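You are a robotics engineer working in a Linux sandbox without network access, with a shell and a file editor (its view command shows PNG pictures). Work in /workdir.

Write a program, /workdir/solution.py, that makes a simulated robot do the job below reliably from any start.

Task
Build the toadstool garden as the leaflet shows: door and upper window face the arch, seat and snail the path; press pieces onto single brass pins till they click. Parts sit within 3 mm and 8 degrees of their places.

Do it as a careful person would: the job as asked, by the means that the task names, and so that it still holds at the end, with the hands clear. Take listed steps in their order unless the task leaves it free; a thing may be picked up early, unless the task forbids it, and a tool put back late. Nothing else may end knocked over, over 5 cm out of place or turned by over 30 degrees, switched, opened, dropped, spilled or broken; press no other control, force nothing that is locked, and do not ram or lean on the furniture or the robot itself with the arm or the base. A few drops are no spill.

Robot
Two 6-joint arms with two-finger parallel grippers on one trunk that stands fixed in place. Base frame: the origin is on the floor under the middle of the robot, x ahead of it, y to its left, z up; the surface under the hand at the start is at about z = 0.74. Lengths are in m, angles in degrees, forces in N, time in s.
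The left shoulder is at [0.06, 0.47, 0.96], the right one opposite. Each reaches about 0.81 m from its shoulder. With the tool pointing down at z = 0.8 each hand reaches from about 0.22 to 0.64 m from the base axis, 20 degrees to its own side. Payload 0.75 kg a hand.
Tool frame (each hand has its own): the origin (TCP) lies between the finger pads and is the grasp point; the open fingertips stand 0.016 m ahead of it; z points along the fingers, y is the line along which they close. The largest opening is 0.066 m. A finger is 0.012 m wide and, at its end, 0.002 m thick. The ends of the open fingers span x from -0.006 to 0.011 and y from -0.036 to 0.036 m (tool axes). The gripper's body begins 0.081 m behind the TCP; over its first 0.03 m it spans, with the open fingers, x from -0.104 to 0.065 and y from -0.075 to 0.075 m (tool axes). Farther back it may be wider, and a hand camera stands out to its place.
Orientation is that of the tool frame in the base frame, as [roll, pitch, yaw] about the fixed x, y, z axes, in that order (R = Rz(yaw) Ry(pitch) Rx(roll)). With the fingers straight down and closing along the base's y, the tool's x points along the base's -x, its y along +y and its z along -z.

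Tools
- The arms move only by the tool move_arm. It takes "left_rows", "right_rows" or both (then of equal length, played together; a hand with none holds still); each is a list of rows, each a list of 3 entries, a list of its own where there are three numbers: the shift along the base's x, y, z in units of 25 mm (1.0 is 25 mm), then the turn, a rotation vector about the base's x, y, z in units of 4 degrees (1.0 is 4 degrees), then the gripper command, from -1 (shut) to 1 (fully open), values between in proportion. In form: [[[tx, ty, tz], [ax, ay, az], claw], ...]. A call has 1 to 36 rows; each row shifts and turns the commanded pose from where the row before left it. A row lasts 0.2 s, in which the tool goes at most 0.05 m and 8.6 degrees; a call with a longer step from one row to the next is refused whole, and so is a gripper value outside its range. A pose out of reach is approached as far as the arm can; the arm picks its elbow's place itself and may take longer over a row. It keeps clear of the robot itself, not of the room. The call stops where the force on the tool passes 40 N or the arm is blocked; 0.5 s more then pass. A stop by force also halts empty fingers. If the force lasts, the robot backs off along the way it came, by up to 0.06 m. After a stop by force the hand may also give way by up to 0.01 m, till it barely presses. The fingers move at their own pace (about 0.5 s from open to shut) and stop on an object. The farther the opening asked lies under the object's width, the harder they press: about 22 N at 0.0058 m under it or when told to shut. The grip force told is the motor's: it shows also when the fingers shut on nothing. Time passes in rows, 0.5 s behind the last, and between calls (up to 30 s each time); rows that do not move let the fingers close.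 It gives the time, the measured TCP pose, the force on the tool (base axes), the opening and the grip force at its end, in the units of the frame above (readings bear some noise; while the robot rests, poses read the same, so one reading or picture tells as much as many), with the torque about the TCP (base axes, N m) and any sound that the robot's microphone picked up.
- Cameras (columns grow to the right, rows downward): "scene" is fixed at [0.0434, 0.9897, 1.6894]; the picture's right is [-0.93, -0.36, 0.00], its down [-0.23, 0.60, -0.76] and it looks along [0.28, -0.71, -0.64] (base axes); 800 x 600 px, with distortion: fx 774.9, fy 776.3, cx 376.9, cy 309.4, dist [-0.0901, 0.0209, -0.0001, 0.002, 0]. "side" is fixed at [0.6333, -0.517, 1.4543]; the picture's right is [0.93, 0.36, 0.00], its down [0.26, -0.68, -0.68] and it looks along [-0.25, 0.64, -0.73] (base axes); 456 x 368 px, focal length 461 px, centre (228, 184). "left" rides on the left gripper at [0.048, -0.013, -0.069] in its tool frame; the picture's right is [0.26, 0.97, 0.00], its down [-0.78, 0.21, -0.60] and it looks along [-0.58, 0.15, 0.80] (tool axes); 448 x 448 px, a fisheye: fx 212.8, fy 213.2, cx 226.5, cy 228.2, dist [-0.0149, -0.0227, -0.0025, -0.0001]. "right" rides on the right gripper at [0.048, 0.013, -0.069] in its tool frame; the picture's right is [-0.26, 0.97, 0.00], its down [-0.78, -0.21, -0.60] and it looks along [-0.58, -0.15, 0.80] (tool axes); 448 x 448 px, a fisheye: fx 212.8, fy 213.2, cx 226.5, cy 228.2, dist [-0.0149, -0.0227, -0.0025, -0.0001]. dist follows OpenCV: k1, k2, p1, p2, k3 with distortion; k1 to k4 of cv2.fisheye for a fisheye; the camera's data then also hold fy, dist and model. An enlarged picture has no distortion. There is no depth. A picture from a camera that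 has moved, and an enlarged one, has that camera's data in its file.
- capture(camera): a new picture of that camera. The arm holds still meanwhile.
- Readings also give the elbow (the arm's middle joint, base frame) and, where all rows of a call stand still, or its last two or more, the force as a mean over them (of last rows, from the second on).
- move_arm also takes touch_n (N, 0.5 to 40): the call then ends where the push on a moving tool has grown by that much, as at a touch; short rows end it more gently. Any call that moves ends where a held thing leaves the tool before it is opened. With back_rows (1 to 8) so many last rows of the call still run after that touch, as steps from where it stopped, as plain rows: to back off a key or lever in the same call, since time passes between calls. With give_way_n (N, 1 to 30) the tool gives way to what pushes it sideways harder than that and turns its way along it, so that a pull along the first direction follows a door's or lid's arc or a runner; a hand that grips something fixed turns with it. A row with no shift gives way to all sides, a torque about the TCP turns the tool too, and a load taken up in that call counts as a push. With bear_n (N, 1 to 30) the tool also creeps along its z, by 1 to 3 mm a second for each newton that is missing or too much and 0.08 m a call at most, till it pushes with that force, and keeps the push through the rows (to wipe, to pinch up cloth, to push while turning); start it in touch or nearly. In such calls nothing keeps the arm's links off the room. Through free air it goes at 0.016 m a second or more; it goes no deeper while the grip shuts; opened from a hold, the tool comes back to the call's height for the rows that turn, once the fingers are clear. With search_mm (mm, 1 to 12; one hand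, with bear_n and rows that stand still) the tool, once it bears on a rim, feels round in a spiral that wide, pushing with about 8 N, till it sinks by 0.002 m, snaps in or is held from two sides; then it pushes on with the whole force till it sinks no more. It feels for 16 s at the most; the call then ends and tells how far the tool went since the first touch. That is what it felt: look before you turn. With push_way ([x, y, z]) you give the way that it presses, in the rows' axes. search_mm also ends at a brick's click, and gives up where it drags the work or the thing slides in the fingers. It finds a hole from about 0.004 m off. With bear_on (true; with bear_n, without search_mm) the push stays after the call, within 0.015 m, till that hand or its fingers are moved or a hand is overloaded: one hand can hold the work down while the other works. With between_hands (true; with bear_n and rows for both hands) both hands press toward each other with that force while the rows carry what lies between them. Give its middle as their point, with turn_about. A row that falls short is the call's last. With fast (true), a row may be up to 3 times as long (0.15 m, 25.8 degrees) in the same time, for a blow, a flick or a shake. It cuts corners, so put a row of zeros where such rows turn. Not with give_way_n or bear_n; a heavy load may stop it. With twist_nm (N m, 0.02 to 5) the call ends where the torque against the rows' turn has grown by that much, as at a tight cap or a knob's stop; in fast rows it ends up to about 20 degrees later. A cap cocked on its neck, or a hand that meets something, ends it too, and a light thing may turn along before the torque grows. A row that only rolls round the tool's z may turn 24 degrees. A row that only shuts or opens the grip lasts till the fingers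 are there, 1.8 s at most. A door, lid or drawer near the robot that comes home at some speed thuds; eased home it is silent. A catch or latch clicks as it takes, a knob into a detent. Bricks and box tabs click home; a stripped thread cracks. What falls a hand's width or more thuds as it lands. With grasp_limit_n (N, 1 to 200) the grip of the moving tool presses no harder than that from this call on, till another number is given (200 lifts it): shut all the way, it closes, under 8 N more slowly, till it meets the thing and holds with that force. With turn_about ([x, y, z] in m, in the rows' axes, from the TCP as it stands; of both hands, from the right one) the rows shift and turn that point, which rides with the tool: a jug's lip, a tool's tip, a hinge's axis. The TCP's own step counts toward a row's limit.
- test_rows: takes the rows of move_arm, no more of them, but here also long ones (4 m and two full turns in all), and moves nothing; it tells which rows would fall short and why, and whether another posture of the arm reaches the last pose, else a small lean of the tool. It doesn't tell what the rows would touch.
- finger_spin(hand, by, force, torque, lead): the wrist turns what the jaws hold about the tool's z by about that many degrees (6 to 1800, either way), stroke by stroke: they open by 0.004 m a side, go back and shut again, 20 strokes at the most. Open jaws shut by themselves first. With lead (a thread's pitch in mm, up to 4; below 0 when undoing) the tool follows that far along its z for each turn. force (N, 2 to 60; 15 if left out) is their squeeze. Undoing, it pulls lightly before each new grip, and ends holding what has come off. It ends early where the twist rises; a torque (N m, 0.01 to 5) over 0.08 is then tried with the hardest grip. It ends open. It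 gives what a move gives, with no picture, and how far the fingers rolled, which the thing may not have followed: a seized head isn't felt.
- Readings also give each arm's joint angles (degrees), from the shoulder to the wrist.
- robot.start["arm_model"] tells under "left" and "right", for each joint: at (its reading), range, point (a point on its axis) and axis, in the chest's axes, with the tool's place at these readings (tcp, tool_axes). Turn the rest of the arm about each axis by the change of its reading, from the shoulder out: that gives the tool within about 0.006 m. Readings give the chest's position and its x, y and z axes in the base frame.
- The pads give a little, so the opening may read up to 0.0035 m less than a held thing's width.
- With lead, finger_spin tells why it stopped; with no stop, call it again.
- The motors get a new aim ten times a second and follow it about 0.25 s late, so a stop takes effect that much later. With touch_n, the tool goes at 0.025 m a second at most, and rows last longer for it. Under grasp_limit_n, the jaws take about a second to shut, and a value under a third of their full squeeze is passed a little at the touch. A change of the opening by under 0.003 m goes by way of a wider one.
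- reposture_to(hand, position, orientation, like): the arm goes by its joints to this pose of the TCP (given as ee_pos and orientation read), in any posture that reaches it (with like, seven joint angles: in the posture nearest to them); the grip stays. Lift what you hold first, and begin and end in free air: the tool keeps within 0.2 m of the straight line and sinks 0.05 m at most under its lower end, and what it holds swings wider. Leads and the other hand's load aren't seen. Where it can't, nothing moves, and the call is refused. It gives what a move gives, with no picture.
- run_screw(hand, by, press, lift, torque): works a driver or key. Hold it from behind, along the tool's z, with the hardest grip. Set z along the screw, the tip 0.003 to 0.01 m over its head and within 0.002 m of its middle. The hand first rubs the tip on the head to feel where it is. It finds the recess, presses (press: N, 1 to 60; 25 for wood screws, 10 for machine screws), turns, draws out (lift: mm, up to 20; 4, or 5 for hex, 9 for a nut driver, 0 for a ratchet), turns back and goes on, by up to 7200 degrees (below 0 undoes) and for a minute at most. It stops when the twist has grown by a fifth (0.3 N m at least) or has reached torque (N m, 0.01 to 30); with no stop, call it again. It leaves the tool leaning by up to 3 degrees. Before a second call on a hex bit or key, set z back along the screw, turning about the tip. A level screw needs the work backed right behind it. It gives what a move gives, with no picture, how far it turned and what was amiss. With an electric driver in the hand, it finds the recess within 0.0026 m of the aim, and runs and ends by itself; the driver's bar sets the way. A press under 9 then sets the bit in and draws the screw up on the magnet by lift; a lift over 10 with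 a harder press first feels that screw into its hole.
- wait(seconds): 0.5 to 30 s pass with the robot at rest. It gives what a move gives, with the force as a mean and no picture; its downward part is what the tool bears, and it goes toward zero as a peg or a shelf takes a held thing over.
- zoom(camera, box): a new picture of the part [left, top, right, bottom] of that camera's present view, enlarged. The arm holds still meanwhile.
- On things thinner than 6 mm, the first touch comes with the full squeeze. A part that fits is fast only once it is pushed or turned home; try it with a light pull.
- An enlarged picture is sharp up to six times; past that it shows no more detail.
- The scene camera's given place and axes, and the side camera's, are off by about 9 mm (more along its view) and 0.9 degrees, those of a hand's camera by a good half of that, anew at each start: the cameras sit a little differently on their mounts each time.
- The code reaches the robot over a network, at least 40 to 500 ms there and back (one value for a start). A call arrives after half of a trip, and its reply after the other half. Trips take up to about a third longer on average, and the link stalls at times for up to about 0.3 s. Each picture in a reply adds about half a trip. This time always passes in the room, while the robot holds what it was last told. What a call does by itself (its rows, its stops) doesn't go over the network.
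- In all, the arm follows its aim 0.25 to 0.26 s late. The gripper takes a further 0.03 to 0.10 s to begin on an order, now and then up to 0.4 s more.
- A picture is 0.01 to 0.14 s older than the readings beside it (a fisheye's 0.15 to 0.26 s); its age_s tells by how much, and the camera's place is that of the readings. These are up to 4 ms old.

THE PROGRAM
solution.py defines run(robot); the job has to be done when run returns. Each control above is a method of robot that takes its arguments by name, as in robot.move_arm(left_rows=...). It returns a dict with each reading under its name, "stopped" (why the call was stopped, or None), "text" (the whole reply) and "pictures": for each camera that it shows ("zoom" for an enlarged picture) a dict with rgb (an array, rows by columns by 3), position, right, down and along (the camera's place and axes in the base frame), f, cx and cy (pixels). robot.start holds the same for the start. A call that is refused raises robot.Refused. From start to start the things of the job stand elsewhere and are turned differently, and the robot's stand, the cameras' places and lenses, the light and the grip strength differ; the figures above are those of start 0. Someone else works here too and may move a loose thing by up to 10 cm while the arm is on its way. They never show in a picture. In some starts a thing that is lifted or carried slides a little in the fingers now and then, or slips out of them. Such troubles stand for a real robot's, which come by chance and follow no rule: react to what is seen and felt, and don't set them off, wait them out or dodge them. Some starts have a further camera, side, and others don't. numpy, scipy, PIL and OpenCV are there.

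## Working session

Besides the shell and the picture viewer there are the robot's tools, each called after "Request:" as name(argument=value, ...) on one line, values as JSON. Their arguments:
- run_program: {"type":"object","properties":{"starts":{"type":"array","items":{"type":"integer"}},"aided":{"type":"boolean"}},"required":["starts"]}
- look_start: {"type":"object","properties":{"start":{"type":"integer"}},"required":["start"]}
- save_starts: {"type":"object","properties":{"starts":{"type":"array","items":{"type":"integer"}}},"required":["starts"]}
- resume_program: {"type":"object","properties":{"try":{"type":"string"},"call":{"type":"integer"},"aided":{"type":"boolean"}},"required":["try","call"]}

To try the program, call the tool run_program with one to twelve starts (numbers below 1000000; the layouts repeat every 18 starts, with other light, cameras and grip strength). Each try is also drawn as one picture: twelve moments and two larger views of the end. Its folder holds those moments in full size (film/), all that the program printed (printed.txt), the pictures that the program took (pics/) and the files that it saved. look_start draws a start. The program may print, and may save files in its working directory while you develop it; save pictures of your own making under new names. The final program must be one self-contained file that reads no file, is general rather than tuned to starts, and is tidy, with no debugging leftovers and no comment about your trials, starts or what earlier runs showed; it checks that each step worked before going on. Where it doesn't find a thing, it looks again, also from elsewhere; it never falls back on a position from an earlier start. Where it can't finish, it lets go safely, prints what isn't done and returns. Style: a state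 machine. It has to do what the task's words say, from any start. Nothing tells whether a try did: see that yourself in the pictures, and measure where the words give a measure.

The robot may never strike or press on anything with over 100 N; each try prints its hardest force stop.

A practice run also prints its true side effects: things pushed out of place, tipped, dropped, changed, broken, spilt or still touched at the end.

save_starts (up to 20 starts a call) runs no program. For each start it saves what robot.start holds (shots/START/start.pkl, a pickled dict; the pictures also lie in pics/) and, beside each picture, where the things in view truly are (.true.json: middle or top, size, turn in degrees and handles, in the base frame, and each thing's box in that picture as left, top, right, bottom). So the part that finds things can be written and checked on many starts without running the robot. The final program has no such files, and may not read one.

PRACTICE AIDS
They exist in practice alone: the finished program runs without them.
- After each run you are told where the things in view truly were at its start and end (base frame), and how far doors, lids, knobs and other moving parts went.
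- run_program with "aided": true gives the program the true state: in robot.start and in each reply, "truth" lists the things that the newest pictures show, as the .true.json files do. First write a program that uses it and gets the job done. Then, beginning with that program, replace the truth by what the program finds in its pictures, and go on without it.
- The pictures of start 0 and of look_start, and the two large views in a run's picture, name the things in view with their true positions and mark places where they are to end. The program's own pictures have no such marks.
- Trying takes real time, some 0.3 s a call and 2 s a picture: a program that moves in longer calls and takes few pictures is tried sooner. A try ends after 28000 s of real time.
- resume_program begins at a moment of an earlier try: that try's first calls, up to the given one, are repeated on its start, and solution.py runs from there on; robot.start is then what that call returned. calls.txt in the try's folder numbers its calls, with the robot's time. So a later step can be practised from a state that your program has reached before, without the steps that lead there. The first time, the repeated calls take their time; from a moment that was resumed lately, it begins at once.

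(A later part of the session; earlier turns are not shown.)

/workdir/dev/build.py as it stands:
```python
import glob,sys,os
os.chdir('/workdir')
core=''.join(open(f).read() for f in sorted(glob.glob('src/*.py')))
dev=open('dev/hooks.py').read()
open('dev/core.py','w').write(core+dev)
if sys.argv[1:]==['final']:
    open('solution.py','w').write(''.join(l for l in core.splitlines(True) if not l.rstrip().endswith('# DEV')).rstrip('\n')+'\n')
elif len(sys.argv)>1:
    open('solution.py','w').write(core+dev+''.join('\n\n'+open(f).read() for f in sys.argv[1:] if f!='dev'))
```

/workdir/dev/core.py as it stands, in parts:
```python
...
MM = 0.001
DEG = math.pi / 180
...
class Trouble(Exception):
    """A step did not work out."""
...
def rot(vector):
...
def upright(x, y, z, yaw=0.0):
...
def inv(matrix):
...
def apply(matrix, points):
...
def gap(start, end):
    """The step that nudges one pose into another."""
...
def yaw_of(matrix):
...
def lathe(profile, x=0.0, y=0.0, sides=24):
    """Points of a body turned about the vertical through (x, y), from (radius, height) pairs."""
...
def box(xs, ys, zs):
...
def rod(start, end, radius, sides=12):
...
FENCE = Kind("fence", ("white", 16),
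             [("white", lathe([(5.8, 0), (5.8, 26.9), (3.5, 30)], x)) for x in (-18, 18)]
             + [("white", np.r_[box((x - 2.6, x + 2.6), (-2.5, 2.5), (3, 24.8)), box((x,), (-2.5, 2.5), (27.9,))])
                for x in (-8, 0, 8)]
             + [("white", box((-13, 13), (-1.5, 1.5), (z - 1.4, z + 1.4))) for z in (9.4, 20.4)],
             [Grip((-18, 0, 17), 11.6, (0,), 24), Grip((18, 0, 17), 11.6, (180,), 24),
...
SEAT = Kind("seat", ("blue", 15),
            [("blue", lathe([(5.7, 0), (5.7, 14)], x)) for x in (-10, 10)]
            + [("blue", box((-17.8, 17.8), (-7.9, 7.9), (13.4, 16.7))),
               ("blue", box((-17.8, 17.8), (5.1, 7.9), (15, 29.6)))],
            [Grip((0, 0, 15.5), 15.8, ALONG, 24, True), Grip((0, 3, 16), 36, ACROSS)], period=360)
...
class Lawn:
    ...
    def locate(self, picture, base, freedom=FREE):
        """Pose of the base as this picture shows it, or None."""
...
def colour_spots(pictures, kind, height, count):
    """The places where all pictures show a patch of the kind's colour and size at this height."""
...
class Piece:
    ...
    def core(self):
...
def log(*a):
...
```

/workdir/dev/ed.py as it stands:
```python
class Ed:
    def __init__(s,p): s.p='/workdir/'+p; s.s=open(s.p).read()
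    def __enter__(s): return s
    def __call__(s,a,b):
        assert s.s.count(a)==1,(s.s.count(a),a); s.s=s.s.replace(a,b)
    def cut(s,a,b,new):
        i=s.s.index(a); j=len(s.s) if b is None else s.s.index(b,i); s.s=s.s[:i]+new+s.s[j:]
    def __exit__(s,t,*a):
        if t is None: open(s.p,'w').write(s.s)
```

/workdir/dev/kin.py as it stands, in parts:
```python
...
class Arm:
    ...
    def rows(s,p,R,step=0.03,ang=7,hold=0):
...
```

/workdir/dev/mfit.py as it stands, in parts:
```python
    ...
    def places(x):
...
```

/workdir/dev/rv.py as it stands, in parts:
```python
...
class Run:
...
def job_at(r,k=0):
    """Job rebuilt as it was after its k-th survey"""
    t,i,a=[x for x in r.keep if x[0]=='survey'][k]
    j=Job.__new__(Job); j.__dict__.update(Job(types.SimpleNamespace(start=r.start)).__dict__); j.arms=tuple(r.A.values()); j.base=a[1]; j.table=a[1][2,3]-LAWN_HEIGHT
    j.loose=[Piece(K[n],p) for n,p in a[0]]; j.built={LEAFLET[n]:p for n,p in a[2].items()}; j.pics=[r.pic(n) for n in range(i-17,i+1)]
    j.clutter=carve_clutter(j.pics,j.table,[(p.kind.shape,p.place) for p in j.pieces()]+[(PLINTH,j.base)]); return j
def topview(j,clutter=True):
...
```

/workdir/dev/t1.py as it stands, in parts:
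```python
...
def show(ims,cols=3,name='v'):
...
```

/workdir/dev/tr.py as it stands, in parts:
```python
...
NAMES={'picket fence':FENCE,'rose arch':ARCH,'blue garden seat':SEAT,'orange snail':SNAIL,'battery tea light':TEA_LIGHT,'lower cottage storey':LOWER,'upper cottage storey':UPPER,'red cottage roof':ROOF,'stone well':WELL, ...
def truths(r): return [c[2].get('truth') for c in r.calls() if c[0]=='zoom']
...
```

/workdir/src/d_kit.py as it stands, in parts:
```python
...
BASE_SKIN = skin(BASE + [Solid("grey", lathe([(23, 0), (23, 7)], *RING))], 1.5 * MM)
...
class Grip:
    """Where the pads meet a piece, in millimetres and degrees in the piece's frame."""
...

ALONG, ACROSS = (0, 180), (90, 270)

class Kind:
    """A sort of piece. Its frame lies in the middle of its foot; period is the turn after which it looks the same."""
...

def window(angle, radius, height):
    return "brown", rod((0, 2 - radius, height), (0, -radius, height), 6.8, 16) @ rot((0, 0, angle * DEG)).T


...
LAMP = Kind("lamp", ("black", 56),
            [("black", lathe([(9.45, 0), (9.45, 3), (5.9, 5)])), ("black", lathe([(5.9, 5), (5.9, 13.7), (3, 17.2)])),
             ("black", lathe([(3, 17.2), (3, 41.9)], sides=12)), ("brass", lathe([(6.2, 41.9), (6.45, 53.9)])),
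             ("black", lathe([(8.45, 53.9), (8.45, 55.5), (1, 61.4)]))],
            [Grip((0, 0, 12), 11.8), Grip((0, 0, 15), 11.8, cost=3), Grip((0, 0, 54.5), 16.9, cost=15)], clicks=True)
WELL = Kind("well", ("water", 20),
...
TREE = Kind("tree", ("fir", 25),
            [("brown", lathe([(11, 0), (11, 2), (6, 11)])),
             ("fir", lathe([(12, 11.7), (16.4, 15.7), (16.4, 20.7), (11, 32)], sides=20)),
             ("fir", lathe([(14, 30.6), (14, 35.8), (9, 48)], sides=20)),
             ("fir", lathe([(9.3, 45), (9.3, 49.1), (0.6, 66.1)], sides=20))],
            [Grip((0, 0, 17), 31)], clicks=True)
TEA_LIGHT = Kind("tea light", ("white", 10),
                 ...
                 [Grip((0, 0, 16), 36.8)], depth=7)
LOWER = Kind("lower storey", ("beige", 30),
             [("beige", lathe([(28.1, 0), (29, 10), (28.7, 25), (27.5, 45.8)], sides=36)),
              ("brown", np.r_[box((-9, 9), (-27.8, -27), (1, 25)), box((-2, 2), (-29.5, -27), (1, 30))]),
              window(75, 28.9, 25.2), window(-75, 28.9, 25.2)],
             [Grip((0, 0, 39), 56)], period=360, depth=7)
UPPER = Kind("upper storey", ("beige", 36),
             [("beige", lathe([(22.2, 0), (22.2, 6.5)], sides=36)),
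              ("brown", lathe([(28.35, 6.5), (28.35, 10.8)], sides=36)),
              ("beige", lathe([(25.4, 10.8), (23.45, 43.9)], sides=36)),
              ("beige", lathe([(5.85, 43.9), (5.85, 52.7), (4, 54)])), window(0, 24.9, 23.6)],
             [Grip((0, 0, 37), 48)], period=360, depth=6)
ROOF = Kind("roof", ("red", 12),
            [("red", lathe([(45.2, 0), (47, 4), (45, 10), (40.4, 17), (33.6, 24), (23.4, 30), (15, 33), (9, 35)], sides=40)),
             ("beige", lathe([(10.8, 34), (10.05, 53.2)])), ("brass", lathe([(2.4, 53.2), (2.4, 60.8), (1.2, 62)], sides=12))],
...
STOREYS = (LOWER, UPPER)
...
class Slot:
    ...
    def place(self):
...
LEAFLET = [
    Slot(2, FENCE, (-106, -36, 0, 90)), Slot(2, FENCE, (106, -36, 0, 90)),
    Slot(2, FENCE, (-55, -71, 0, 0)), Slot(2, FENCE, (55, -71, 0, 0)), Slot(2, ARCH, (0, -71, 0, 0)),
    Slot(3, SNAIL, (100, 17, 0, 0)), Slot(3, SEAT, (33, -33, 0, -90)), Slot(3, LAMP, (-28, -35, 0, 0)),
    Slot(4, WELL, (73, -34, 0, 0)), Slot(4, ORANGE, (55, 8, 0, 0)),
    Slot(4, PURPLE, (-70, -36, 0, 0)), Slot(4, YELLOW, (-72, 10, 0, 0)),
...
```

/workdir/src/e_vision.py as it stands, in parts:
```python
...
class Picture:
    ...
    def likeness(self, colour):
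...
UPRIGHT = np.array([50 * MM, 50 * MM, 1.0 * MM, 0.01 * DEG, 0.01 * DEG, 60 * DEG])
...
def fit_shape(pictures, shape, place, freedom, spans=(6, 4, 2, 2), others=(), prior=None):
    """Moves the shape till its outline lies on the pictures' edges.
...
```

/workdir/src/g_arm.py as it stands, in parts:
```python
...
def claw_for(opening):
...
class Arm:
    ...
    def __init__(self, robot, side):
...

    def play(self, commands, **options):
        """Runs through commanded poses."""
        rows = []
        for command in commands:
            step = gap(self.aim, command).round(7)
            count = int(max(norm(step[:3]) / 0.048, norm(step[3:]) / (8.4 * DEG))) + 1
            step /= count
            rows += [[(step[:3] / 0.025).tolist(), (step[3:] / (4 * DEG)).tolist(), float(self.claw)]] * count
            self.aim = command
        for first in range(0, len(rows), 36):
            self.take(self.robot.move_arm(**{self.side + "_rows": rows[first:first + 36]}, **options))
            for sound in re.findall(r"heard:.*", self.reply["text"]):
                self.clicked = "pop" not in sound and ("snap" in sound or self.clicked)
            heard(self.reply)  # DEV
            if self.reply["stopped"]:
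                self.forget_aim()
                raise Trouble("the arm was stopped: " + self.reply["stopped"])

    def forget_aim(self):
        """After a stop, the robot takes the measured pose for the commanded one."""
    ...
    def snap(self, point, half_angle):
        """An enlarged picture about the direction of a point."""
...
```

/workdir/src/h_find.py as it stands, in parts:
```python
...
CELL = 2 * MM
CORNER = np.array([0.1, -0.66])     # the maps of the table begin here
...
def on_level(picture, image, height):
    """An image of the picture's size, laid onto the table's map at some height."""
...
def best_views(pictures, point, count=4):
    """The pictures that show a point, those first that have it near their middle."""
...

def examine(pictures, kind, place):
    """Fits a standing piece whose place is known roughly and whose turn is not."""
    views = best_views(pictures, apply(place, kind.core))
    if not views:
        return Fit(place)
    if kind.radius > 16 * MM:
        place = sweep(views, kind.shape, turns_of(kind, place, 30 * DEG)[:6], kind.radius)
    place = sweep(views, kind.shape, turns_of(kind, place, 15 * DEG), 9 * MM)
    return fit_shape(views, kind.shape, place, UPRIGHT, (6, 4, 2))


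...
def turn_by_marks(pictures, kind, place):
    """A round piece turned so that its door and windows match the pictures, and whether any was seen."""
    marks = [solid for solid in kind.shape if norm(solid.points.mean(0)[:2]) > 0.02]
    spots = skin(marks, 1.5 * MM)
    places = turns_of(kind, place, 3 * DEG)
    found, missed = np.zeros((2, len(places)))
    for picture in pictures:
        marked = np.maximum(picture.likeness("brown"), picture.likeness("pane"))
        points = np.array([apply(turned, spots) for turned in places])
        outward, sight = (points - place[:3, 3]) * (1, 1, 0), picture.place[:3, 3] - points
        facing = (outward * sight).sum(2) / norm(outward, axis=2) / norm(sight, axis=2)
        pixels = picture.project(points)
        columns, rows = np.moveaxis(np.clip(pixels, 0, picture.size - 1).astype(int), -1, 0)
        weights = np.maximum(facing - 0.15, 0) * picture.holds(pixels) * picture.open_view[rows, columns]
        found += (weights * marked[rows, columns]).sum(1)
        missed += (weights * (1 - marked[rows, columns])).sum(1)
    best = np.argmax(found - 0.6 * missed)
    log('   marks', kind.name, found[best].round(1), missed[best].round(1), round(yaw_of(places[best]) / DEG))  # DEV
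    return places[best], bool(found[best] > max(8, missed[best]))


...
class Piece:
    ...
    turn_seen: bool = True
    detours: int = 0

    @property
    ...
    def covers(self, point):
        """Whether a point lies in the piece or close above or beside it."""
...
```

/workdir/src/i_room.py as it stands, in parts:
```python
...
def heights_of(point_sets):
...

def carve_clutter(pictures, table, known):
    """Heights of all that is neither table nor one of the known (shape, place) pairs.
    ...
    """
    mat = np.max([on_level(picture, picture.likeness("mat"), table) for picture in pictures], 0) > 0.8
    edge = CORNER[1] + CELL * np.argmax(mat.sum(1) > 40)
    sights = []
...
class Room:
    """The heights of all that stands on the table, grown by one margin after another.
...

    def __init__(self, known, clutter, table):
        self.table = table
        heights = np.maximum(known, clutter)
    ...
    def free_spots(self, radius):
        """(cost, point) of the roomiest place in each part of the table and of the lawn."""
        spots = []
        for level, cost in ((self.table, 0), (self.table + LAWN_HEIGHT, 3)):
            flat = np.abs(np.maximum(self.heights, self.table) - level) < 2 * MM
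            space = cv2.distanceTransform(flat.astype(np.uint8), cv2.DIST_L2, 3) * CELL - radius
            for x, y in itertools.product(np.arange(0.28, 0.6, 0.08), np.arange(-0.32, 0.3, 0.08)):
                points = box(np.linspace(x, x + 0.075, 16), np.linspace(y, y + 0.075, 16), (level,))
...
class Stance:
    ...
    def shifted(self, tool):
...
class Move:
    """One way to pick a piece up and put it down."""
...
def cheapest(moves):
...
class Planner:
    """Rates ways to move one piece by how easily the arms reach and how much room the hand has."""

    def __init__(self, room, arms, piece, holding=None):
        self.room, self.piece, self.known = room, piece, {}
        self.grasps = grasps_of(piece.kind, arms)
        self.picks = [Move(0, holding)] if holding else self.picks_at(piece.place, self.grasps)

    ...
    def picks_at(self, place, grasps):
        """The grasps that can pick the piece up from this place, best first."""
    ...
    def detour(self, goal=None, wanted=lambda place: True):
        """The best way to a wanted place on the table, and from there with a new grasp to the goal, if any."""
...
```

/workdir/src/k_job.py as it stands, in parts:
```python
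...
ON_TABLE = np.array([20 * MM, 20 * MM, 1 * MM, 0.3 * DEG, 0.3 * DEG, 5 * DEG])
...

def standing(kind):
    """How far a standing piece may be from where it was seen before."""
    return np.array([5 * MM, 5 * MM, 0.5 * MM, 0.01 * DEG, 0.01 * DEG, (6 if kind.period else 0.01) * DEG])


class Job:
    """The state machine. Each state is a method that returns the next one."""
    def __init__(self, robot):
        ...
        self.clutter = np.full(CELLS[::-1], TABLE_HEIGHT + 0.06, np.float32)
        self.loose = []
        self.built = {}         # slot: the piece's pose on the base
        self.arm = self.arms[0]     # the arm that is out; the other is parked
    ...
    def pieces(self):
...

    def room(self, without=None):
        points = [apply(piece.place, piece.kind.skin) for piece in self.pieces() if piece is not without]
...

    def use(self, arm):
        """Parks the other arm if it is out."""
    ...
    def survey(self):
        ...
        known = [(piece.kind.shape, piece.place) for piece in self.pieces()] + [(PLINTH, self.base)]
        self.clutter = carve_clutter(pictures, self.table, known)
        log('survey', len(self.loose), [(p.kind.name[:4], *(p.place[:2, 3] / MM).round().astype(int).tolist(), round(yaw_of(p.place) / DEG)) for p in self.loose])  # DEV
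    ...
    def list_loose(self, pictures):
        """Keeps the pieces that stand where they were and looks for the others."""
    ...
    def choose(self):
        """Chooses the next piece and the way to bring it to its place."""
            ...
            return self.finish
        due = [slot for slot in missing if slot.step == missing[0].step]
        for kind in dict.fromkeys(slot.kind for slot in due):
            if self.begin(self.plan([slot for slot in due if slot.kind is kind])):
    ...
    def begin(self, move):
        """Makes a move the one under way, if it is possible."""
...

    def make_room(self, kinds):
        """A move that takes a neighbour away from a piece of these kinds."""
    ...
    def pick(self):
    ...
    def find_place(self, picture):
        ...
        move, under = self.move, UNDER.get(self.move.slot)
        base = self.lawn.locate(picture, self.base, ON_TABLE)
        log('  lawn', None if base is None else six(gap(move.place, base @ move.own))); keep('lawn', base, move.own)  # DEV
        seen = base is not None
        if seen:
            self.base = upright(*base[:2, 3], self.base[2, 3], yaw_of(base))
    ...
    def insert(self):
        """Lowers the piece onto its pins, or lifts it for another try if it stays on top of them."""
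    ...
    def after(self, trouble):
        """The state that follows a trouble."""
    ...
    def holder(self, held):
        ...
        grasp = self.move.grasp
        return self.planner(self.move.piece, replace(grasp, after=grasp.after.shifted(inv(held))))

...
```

View /workdir/dev/v.png

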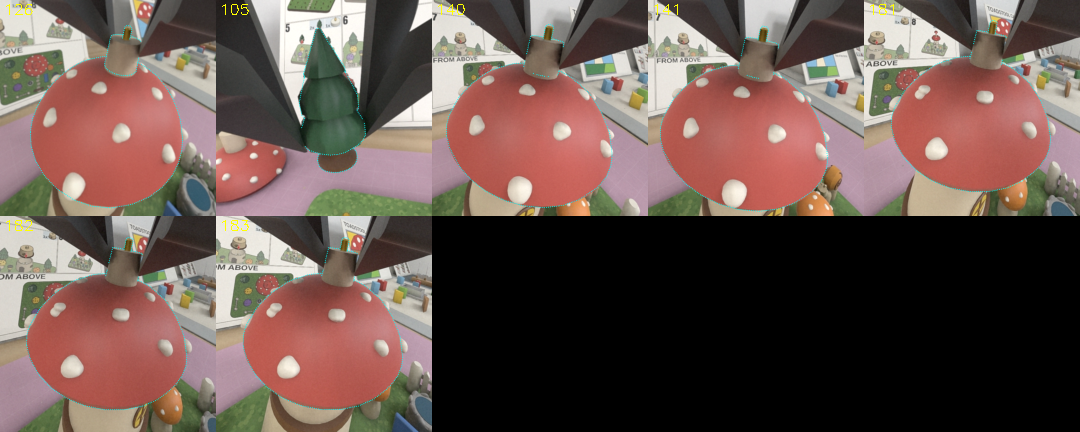

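```bash
cd /workdir && python - <<'E'
import sys; sys.path.insert(0,'dev')
from ed import Ed
with Ed('src/d_kit.py') as e:
    e('''def window(angle, radius, height):
    return "brown", rod((0, 2 - radius, height), (0, -radius, height), 6.8, 16) @ rot((0, 0, angle * DEG)).T''',
'''def window(angle, back, front, height):
    return "brown", rod((0, -back, height), (0, -front, height), 6.75, 16) @ rot((0, 0, angle * DEG)).T''')
    e.cut('LOWER = Kind(','ROOF = Kind(','''LOWER = Kind("lower storey", ("beige", 30),
             [("beige", lathe([(27.9, 0), (28.85, 10), (28.55, 25), (27.4, 45.6)], sides=36)),
              ("brown", np.r_[box((-8.9, 8.9), (-27.3, -27.9), (1, 25.9)), box((-3.4, 3.4), (-27.8, -28.5), (1, 28.8))]),
              window(75, 27.8, 28.7, 25.4), window(-75, 27.8, 28.7, 25.4)],
             [Grip((0, 0, 39), 56)], period=360, depth=7)
UPPER = Kind("upper storey", ("beige", 36),
             [("beige", lathe([(22, 0), (22, 6.8)], sides=36)),
              ("brown", lathe([(28.4, 6.8), (28.4, 10.85)], sides=36)),
              ("beige", lathe([(25.5, 10.85), (23.5, 43.9)], sides=36)),
              ("beige", lathe([(5.9, 43.9), (5.9, 52.8), (4, 54)])), window(0, 23.9, 25.3, 23.55)],
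             [Grip((0, 0, 37), 48, FROM_THE_FRONT), Grip((0, 0, 37), 48, cost=3), Grip((0, 0, 52), 11.8, cost=10)],
             period=360, depth=6)
''')
    e('ALONG, ACROSS = (0, 180), (90, 270)','ALONG, ACROSS, FROM_THE_FRONT = (0, 180), (90, 270), tuple(range(30, 151, 15))')
    e('[Grip((0, 0, 12), 11.8), Grip((0, 0, 15), 11.8, cost=3), Grip((0, 0, 54.5), 16.9, cost=15)]','[Grip((0, 0, 14.5), 11.8), Grip((0, 0, 54.5), 16.9, cost=15)]')
    e('[Grip((0, 0, 17), 31)]','[Grip((0, 0, 17), 31), Grip((0, 0, 34.5), 27, cost=10)]')
with Ed('src/h_find.py') as e:
    e('''    return places[best], bool(found[best] > max(8, missed[best]))''',
'''    views = best_views(pictures, apply(place, kind.core), 8)
    fit = fit_shape(views, kind.shape, places[best], standing(kind), (6, 4, 2, 2))
    return fit.place, bool(found[best] > max(8, missed[best]))''')
    e('''def examine(''','''def standing(kind):
    """How far a standing piece may be from where it was seen before."""
    return np.array([5 * MM, 5 * MM, 0.5 * MM, 0.01 * DEG, 0.01 * DEG, (6 if kind.period else 0.01) * DEG])


def examine(''')
with Ed('src/i_room.py') as e:
    e('''def carve_clutter(pictures, table, known):''','''def find_mat(pictures, table):
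    """The cells of the table's map that the craft mat covers."""
    seen = np.max([on_level(picture, picture.likeness("mat"), table) for picture in pictures], 0) > 0.8
    seen = cv2.morphologyEx(seen.astype(np.uint8), cv2.MORPH_OPEN, np.ones((5, 5)))
    outlines = cv2.findContours(seen, cv2.RETR_EXTERNAL, cv2.CHAIN_APPROX_SIMPLE)[0]
    if not outlines:
        raise Trouble("the mat was not seen")
    return cv2.fillConvexPoly(seen * 0, cv2.convexHull(max(outlines, key=cv2.contourArea)), 1) > 0


def carve_clutter(pictures, table, mat, known):''')
    e('''    mat = np.max([on_level(picture, picture.likeness("mat"), table) for picture in pictures], 0) > 0.8
''','')
    e('''    def __init__(self, known, clutter, table):
        self.table = table''','''    def __init__(self, known, clutter, table, mat):
        self.table, self.mat = table, mat''')
    e('of the table and of the lawn','of the mat and of the lawn')
    e('flat = np.abs(np.maximum(self.heights, self.table) - level) < 2 * MM','flat = self.mat & (np.abs(np.maximum(self.heights, self.table) - level) < 2 * MM)')
    e('np.arange(0.28, 0.6, 0.08), np.arange(-0.32, 0.3, 0.08)','np.arange(0.28, 0.6, 0.08), np.arange(-0.36, 0.32, 0.08)')
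with Ed('src/g_arm.py') as e:
    e('''                self.forget_aim()
                raise Trouble(''','''                self.forget_aim()
                if "left the tool" in self.reply["stopped"] and self.claw > claw_for(0):
                    return self.play(commands[-1:])
                raise Trouble(''')
    e('def play(self, commands, **options):','def play(self, commands):')
    e(', **options))','))')
with Ed('src/k_job.py') as e:
    e.cut('def standing(kind):','class Job:','')
    e('''        self.loose = []
        self.built''','''        self.mat = None
        self.loose = []
        self.built''')
    e.cut('    def room(self, without=None):','    def use(self, arm):','''    def room(self, without=None, pieces=None):
        points = [apply(piece.place, piece.kind.skin) for piece in pieces or self.pieces() if piece is not without]
        if self.base is not None:
            points.append(apply(self.base, BASE_SKIN))
        return Room(heights_of(points), self.clutter, self.table, self.mat)

    def planner(self, piece, pieces=None, picks=None):
        return Planner(self.room(piece, pieces), self.arms, piece, picks)

''')
    e('''        self.clutter = carve_clutter(pictures, self.table, known)''','''        self.mat = find_mat(pictures, self.table)
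        self.clutter = carve_clutter(pictures, self.table, self.mat, known)''')
    e('''        due = [slot for slot in missing if slot.step == missing[0].step]
''','''        if self.begin(self.fetch_early()):
            return self.approach
        due = [slot for slot in missing if slot.step == missing[0].step]
''')
    e('''    def make_room(self, kinds):''','''    def fetch_early(self):
        """A move that brings out a piece which the growing garden would cut off before its turn comes."""
        for piece in (piece for piece in self.loose if not piece.within_reach):
            last = max(index for index, slot in enumerate(LEAFLET) if slot.kind is piece.kind)
            garden = [Piece(slot.kind, self.base @ slot.place) for slot in LEAFLET[:last]]
            waiting = [other for other in self.loose if any(slot.kind is other.kind for slot in LEAFLET[last:])]
            later = cheapest(self.planner(piece, garden + waiting).picks)
            piece.within_reach = later.cost < 15 or piece.detours > 1
            if not piece.within_reach:
                picks = [pick for pick in self.planner(piece).picks if pick.cost + 5 < later.cost]
                move = self.planner(piece, garden + self.loose, picks).detour(
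                    self.base @ LEAFLET[last].place, lambda place: place[2, 3] < self.base[2, 3] - 5 * MM)
                if move.cost < math.inf:
                    return move
        return Move()

    def make_room(self, kinds):''')
    e('''        return self.planner(self.move.piece, replace(grasp, after=grasp.after.shifted(inv(held))))''',
      '''        return self.planner(self.move.piece, picks=[Move(0, replace(grasp, after=grasp.after.shifted(inv(held))))])''')
    e('''        base = self.lawn.locate(picture, self.base, ON_TABLE)
        log(''','''        base = self.lawn.locate(picture, self.base, ON_TABLE)
        if base is None:
            base = self.lawn.locate(self.arm.snap(self.base[:3, 3], 30 * DEG), self.base, ON_TABLE)
        log(''')
with Ed('src/i_room.py') as e:
    e('def __init__(self, room, arms, piece, holding=None):','def __init__(self, room, arms, piece, picks=None):')
    e('self.picks = [Move(0, holding)] if holding else self.picks_at(piece.place, self.grasps)','self.picks = self.picks_at(piece.place, self.grasps) if picks is None else picks')
with Ed('src/h_find.py') as e:
    e('''    detours: int = 0
''','''    within_reach: bool = False      # known to be so even when the garden has grown
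    detours: int = 0
''')
with Ed('dev/rv.py') as e:
    e("j.clutter=carve_clutter(j.pics,j.table,","j.mat=find_mat(j.pics,j.table); j.clutter=carve_clutter(j.pics,j.table,j.mat,")
E
python dev/build.py dev; cd dev; cat > plan2.py <<'E'
"""dry run of choose() on the first survey of real runs"""
from rv import *
from tr import truths,NAMES
def dry(j):
    j.use=lambda arm:None; out=[]; j.fruitless=0
    for n in range(45):
        try: st=j.choose()
        except Trouble as t:
            out.append('!'+str(t)[-14:]); j.fruitless+=1; continue
        if st!=j.approach: break
        m=j.move; j.fruitless=0; g=m.grasp; odd=g.spot[2]/MM!=m.piece.kind.grips[0].spot[2] and m.piece.kind in(TREE,UPPER,LAMP)
        if not m.slot or m.cost>9 or odd: out.append(f"{m.piece.kind.name[:3]}{'' if m.slot else '>'}{'^' if odd else ''}{m.cost:.0f}@{len(j.built)}")
        if m.slot: j.loose.remove(m.piece); j.built[m.slot]=m.slot.place
        else: m.piece.place=m.place; m.piece.detours+=1; m.piece.turn_seen=True
    return len(j.built),' '.join(out)
if __name__=='__main__':
  for n,s in eval(sys.argv[1]):
    r=Run(n,s); j=job_at(r,0); T=[x for t in truths(r)[20:38] if t for x in t]; e=[]
    for p in j.loose:
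        if p.kind in STOREYS:
            pl,seen=turn_by_marks(j.pics,p.kind,p.place); x=[x for x in T if NAMES.get(x['name']) is p.kind][-1]; e.append((round((yaw_of(pl)/DEG-x['yaw']+180)%360-180,1),seen))
    t=time.time(); print(s,e,len(j.loose),*dry(j),f'{time.time()-t:.0f}s',flush=True)
E
(python plan2.py "[(19,s) for s in range(44,52)]" > o1.txt & python plan2.py "[(18,s) for s in range(36,44)]" > o2.txt; wait); cat o1.txt o2.txt
```

```text
44 [(-0.9, True), (-0.7, True)] 19 19 fen>6@3 tea>4@12 tre>4@14 upp>0@16 9s
45 [(2.7, True), (1.9, True)] 18 4 upp>8@0 !etch the fence !etch the fence !etch the fence !etch the fence 3s
46 [(-1.1, True), (0.9, True)] 19 19  5s
47 [(-1.0, True), (-1.0, True)] 19 19 sna>3@5 sea>12@6 4s
48 [(-0.3, True), (0.6, True)] 19 19 fen>8@3 ora11@9 tea>5@12 upp>2@16 6s
49 [(0.5, True), (0.8, True)] 18 7 !fetch the seat !fetch the seat !fetch the seat !fetch the seat 3s
50 [(-0.8, True), (-0.1, True)] 19 19 tre^17@14 13s
51 [(0.4, True), (0.3, True)] 19 19 tre>^27@0 fen>8@3 yel>1@11 5s
36 [(-0.4, True), (-0.1, True)] 19 19 fen>3@3 sea>5@6 7s
37 [(-0.9, True), (0.3, True)] 19 19 sea>7@5 sna>22@5 lam>1@7 tre^13@14 sma>2@18 11s
38 [(-0.8, True), (-0.3, True)] 19 19 fen>5@3 arc12@4 sea>7@6 pur>1@10 tre10@14 sma>2@18 6s
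39 [(0.6, True), (0.9, True)] 19 19 fen>3@3 sna10@5 sma>2@18 5s
40 [(-0.9, True), (-0.6, True)] 19 19 fen>6@3 arc>3@4 sna>10@5 sea>2@6 wel>4@8 6s
41 [(-0.6, True), (-0.6, True)] 19 19 fen14@3 4s
42 [(-1.2, True), (-0.9, True)] 19 19 fen>11@3 pur>3@10 yel>1@11 tre>4@14 sma>1@18 6s
43 [(-1.6, True), (-0.3, True)] 19 19 fen>5@3 ora10@9 5s
```

```bash
cd /workdir/dev && cat > x1.py <<'E'
from rv import *
ims=[]
for s,k,pt in ((45,FENCE,(.668,-.255)),(49,SEAT,(.76,-.34))):
    r=Run(19,s); j=job_at(r,0); S=[x for x in r.keep if x[0]=='survey']
    print([(np.round(p[:2,3]/MM),) for n,p in S[0][2][0] if n==k.name],[(np.round(p[:2,3]/MM),) for n,p in S[1][2][0] if n==k.name])
    P=[p for n,p in S[1][2][0] if n==k.name][0]
    spots=colour_spots(j.pics,k,j.table+k.core[2],24); d=norm(spots-P[:2,3],axis=1); print('spot',d.argmin(),d.min()/MM, len(best_views(j.pics,P[:3,3])))
    f=examine(j.pics,k,upright(*spots[d.argmin()],j.table)); print(f.support,f.length,gap(P,f.place)[[0,1,5]]/[MM,MM,DEG]); f=fit_shape(best_views(j.pics,P[:3,3]),k.shape,P,UPRIGHT); print(f.support,f.length)
    im=topview(j); ims.append(im[20:400,60:600])
show(ims,2)
E
python x1.py
```

```text
[(array([ 578., -163.]),), (array([ 642., -162.]),), (array([297., -37.]),)] [(array([ 675., -255.]),)]
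spot 13 84.25582412089614 4
0.23255974 213 [ 36.61  96.77 124.02]
0.9002432 189
[] [(array([ 760., -340.]),)]
spot 0 7.67150850673438 3
0.47883844 98 [0.67 0.11 0.06]
0.5611334 123
```

View /workdir/dev/v.png

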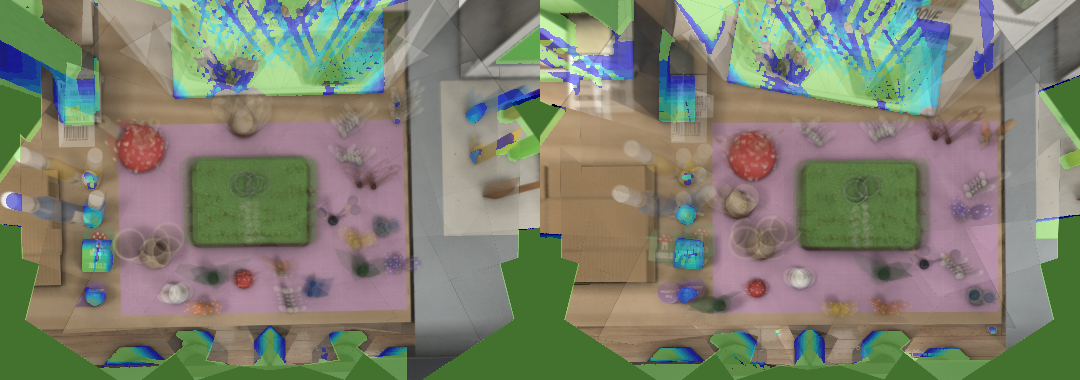

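```bash
cd /workdir && python - <<'E'
import sys; sys.path.insert(0,'dev')
from ed import Ed
with Ed('src/h_find.py') as e:
    e('''    best = np.argsort(-score[rows, columns])[:count]
    return CORNER + np.c_[columns[best], rows[best]] * CELL''','''    spots = CORNER + np.c_[columns, rows][np.argsort(-score[rows, columns])] * CELL
    return spots[((spots > WORKSPACE[0]) & (spots < WORKSPACE[1])).all(1)][:count]''')
    e('CELLS = (420, 660)\n','CELLS = (420, 660)\nWORKSPACE = ((0.18, -0.48), (0.82, 0.5))\n')
    e('level + kind.core[2], 24)','level + kind.core[2], 32)')
with Ed('src/k_job.py') as e:
    e('(0.65, 0.29), (0.49, 0.33)]','(0.75, 0.31), (0.63, 0.29), (0.49, 0.33)]')
    e('''  # DEV
        return self.choose

    def relocate_base''','''  # DEV
        return self.survey if len(self.pieces()) < len(LEAFLET) and self.fruitless < 2 else self.choose

    def relocate_base''')
with Ed('dev/rv.py') as e:
    e("range(i-17,i+1)","range(i-(19 if int(r.dir.split('/')[-1][:3])>19 else 17),i+1)")
E
python dev/build.py dev; cd dev; cat > x1.py <<'E'
from rv import *
for n,s in eval(sys.argv[1]):
    r=Run(n,s); j=job_at(r,0); old=j.loose; j.loose=[]; t=time.time(); j.list_loose(j.pics)
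    print(s,len(j.loose),[(p.kind.name,np.round(p.place[:2,3]/MM)) for p in j.loose if not any(q.kind is p.kind and norm(q.place[:2,3]-p.place[:2,3])<0.002 for q in old)],round(time.time()-t),end='; ')
E
(python x1.py "[(19,s) for s in range(44,52)]" > o1.txt & python x1.py "[(18,s) for s in range(36,44)]" > o2.txt; wait); cat o1.txt o2.txt
```

```text
44 19 [] 4; 45 19 [('fence', array([ 674., -256.]))] 9; 46 19 [] 4; 47 19 [] 5; 48 19 [] 6; 49 18 [] 6; 50 19 [] 5; 51 19 [] 6; 36 19 [] 4; 37 19 [] 5; 38 19 [] 6; 39 19 [] 5; 40 19 [] 6; 41 19 [] 6; 42 19 [] 6; 43 19 [] 5; 
```

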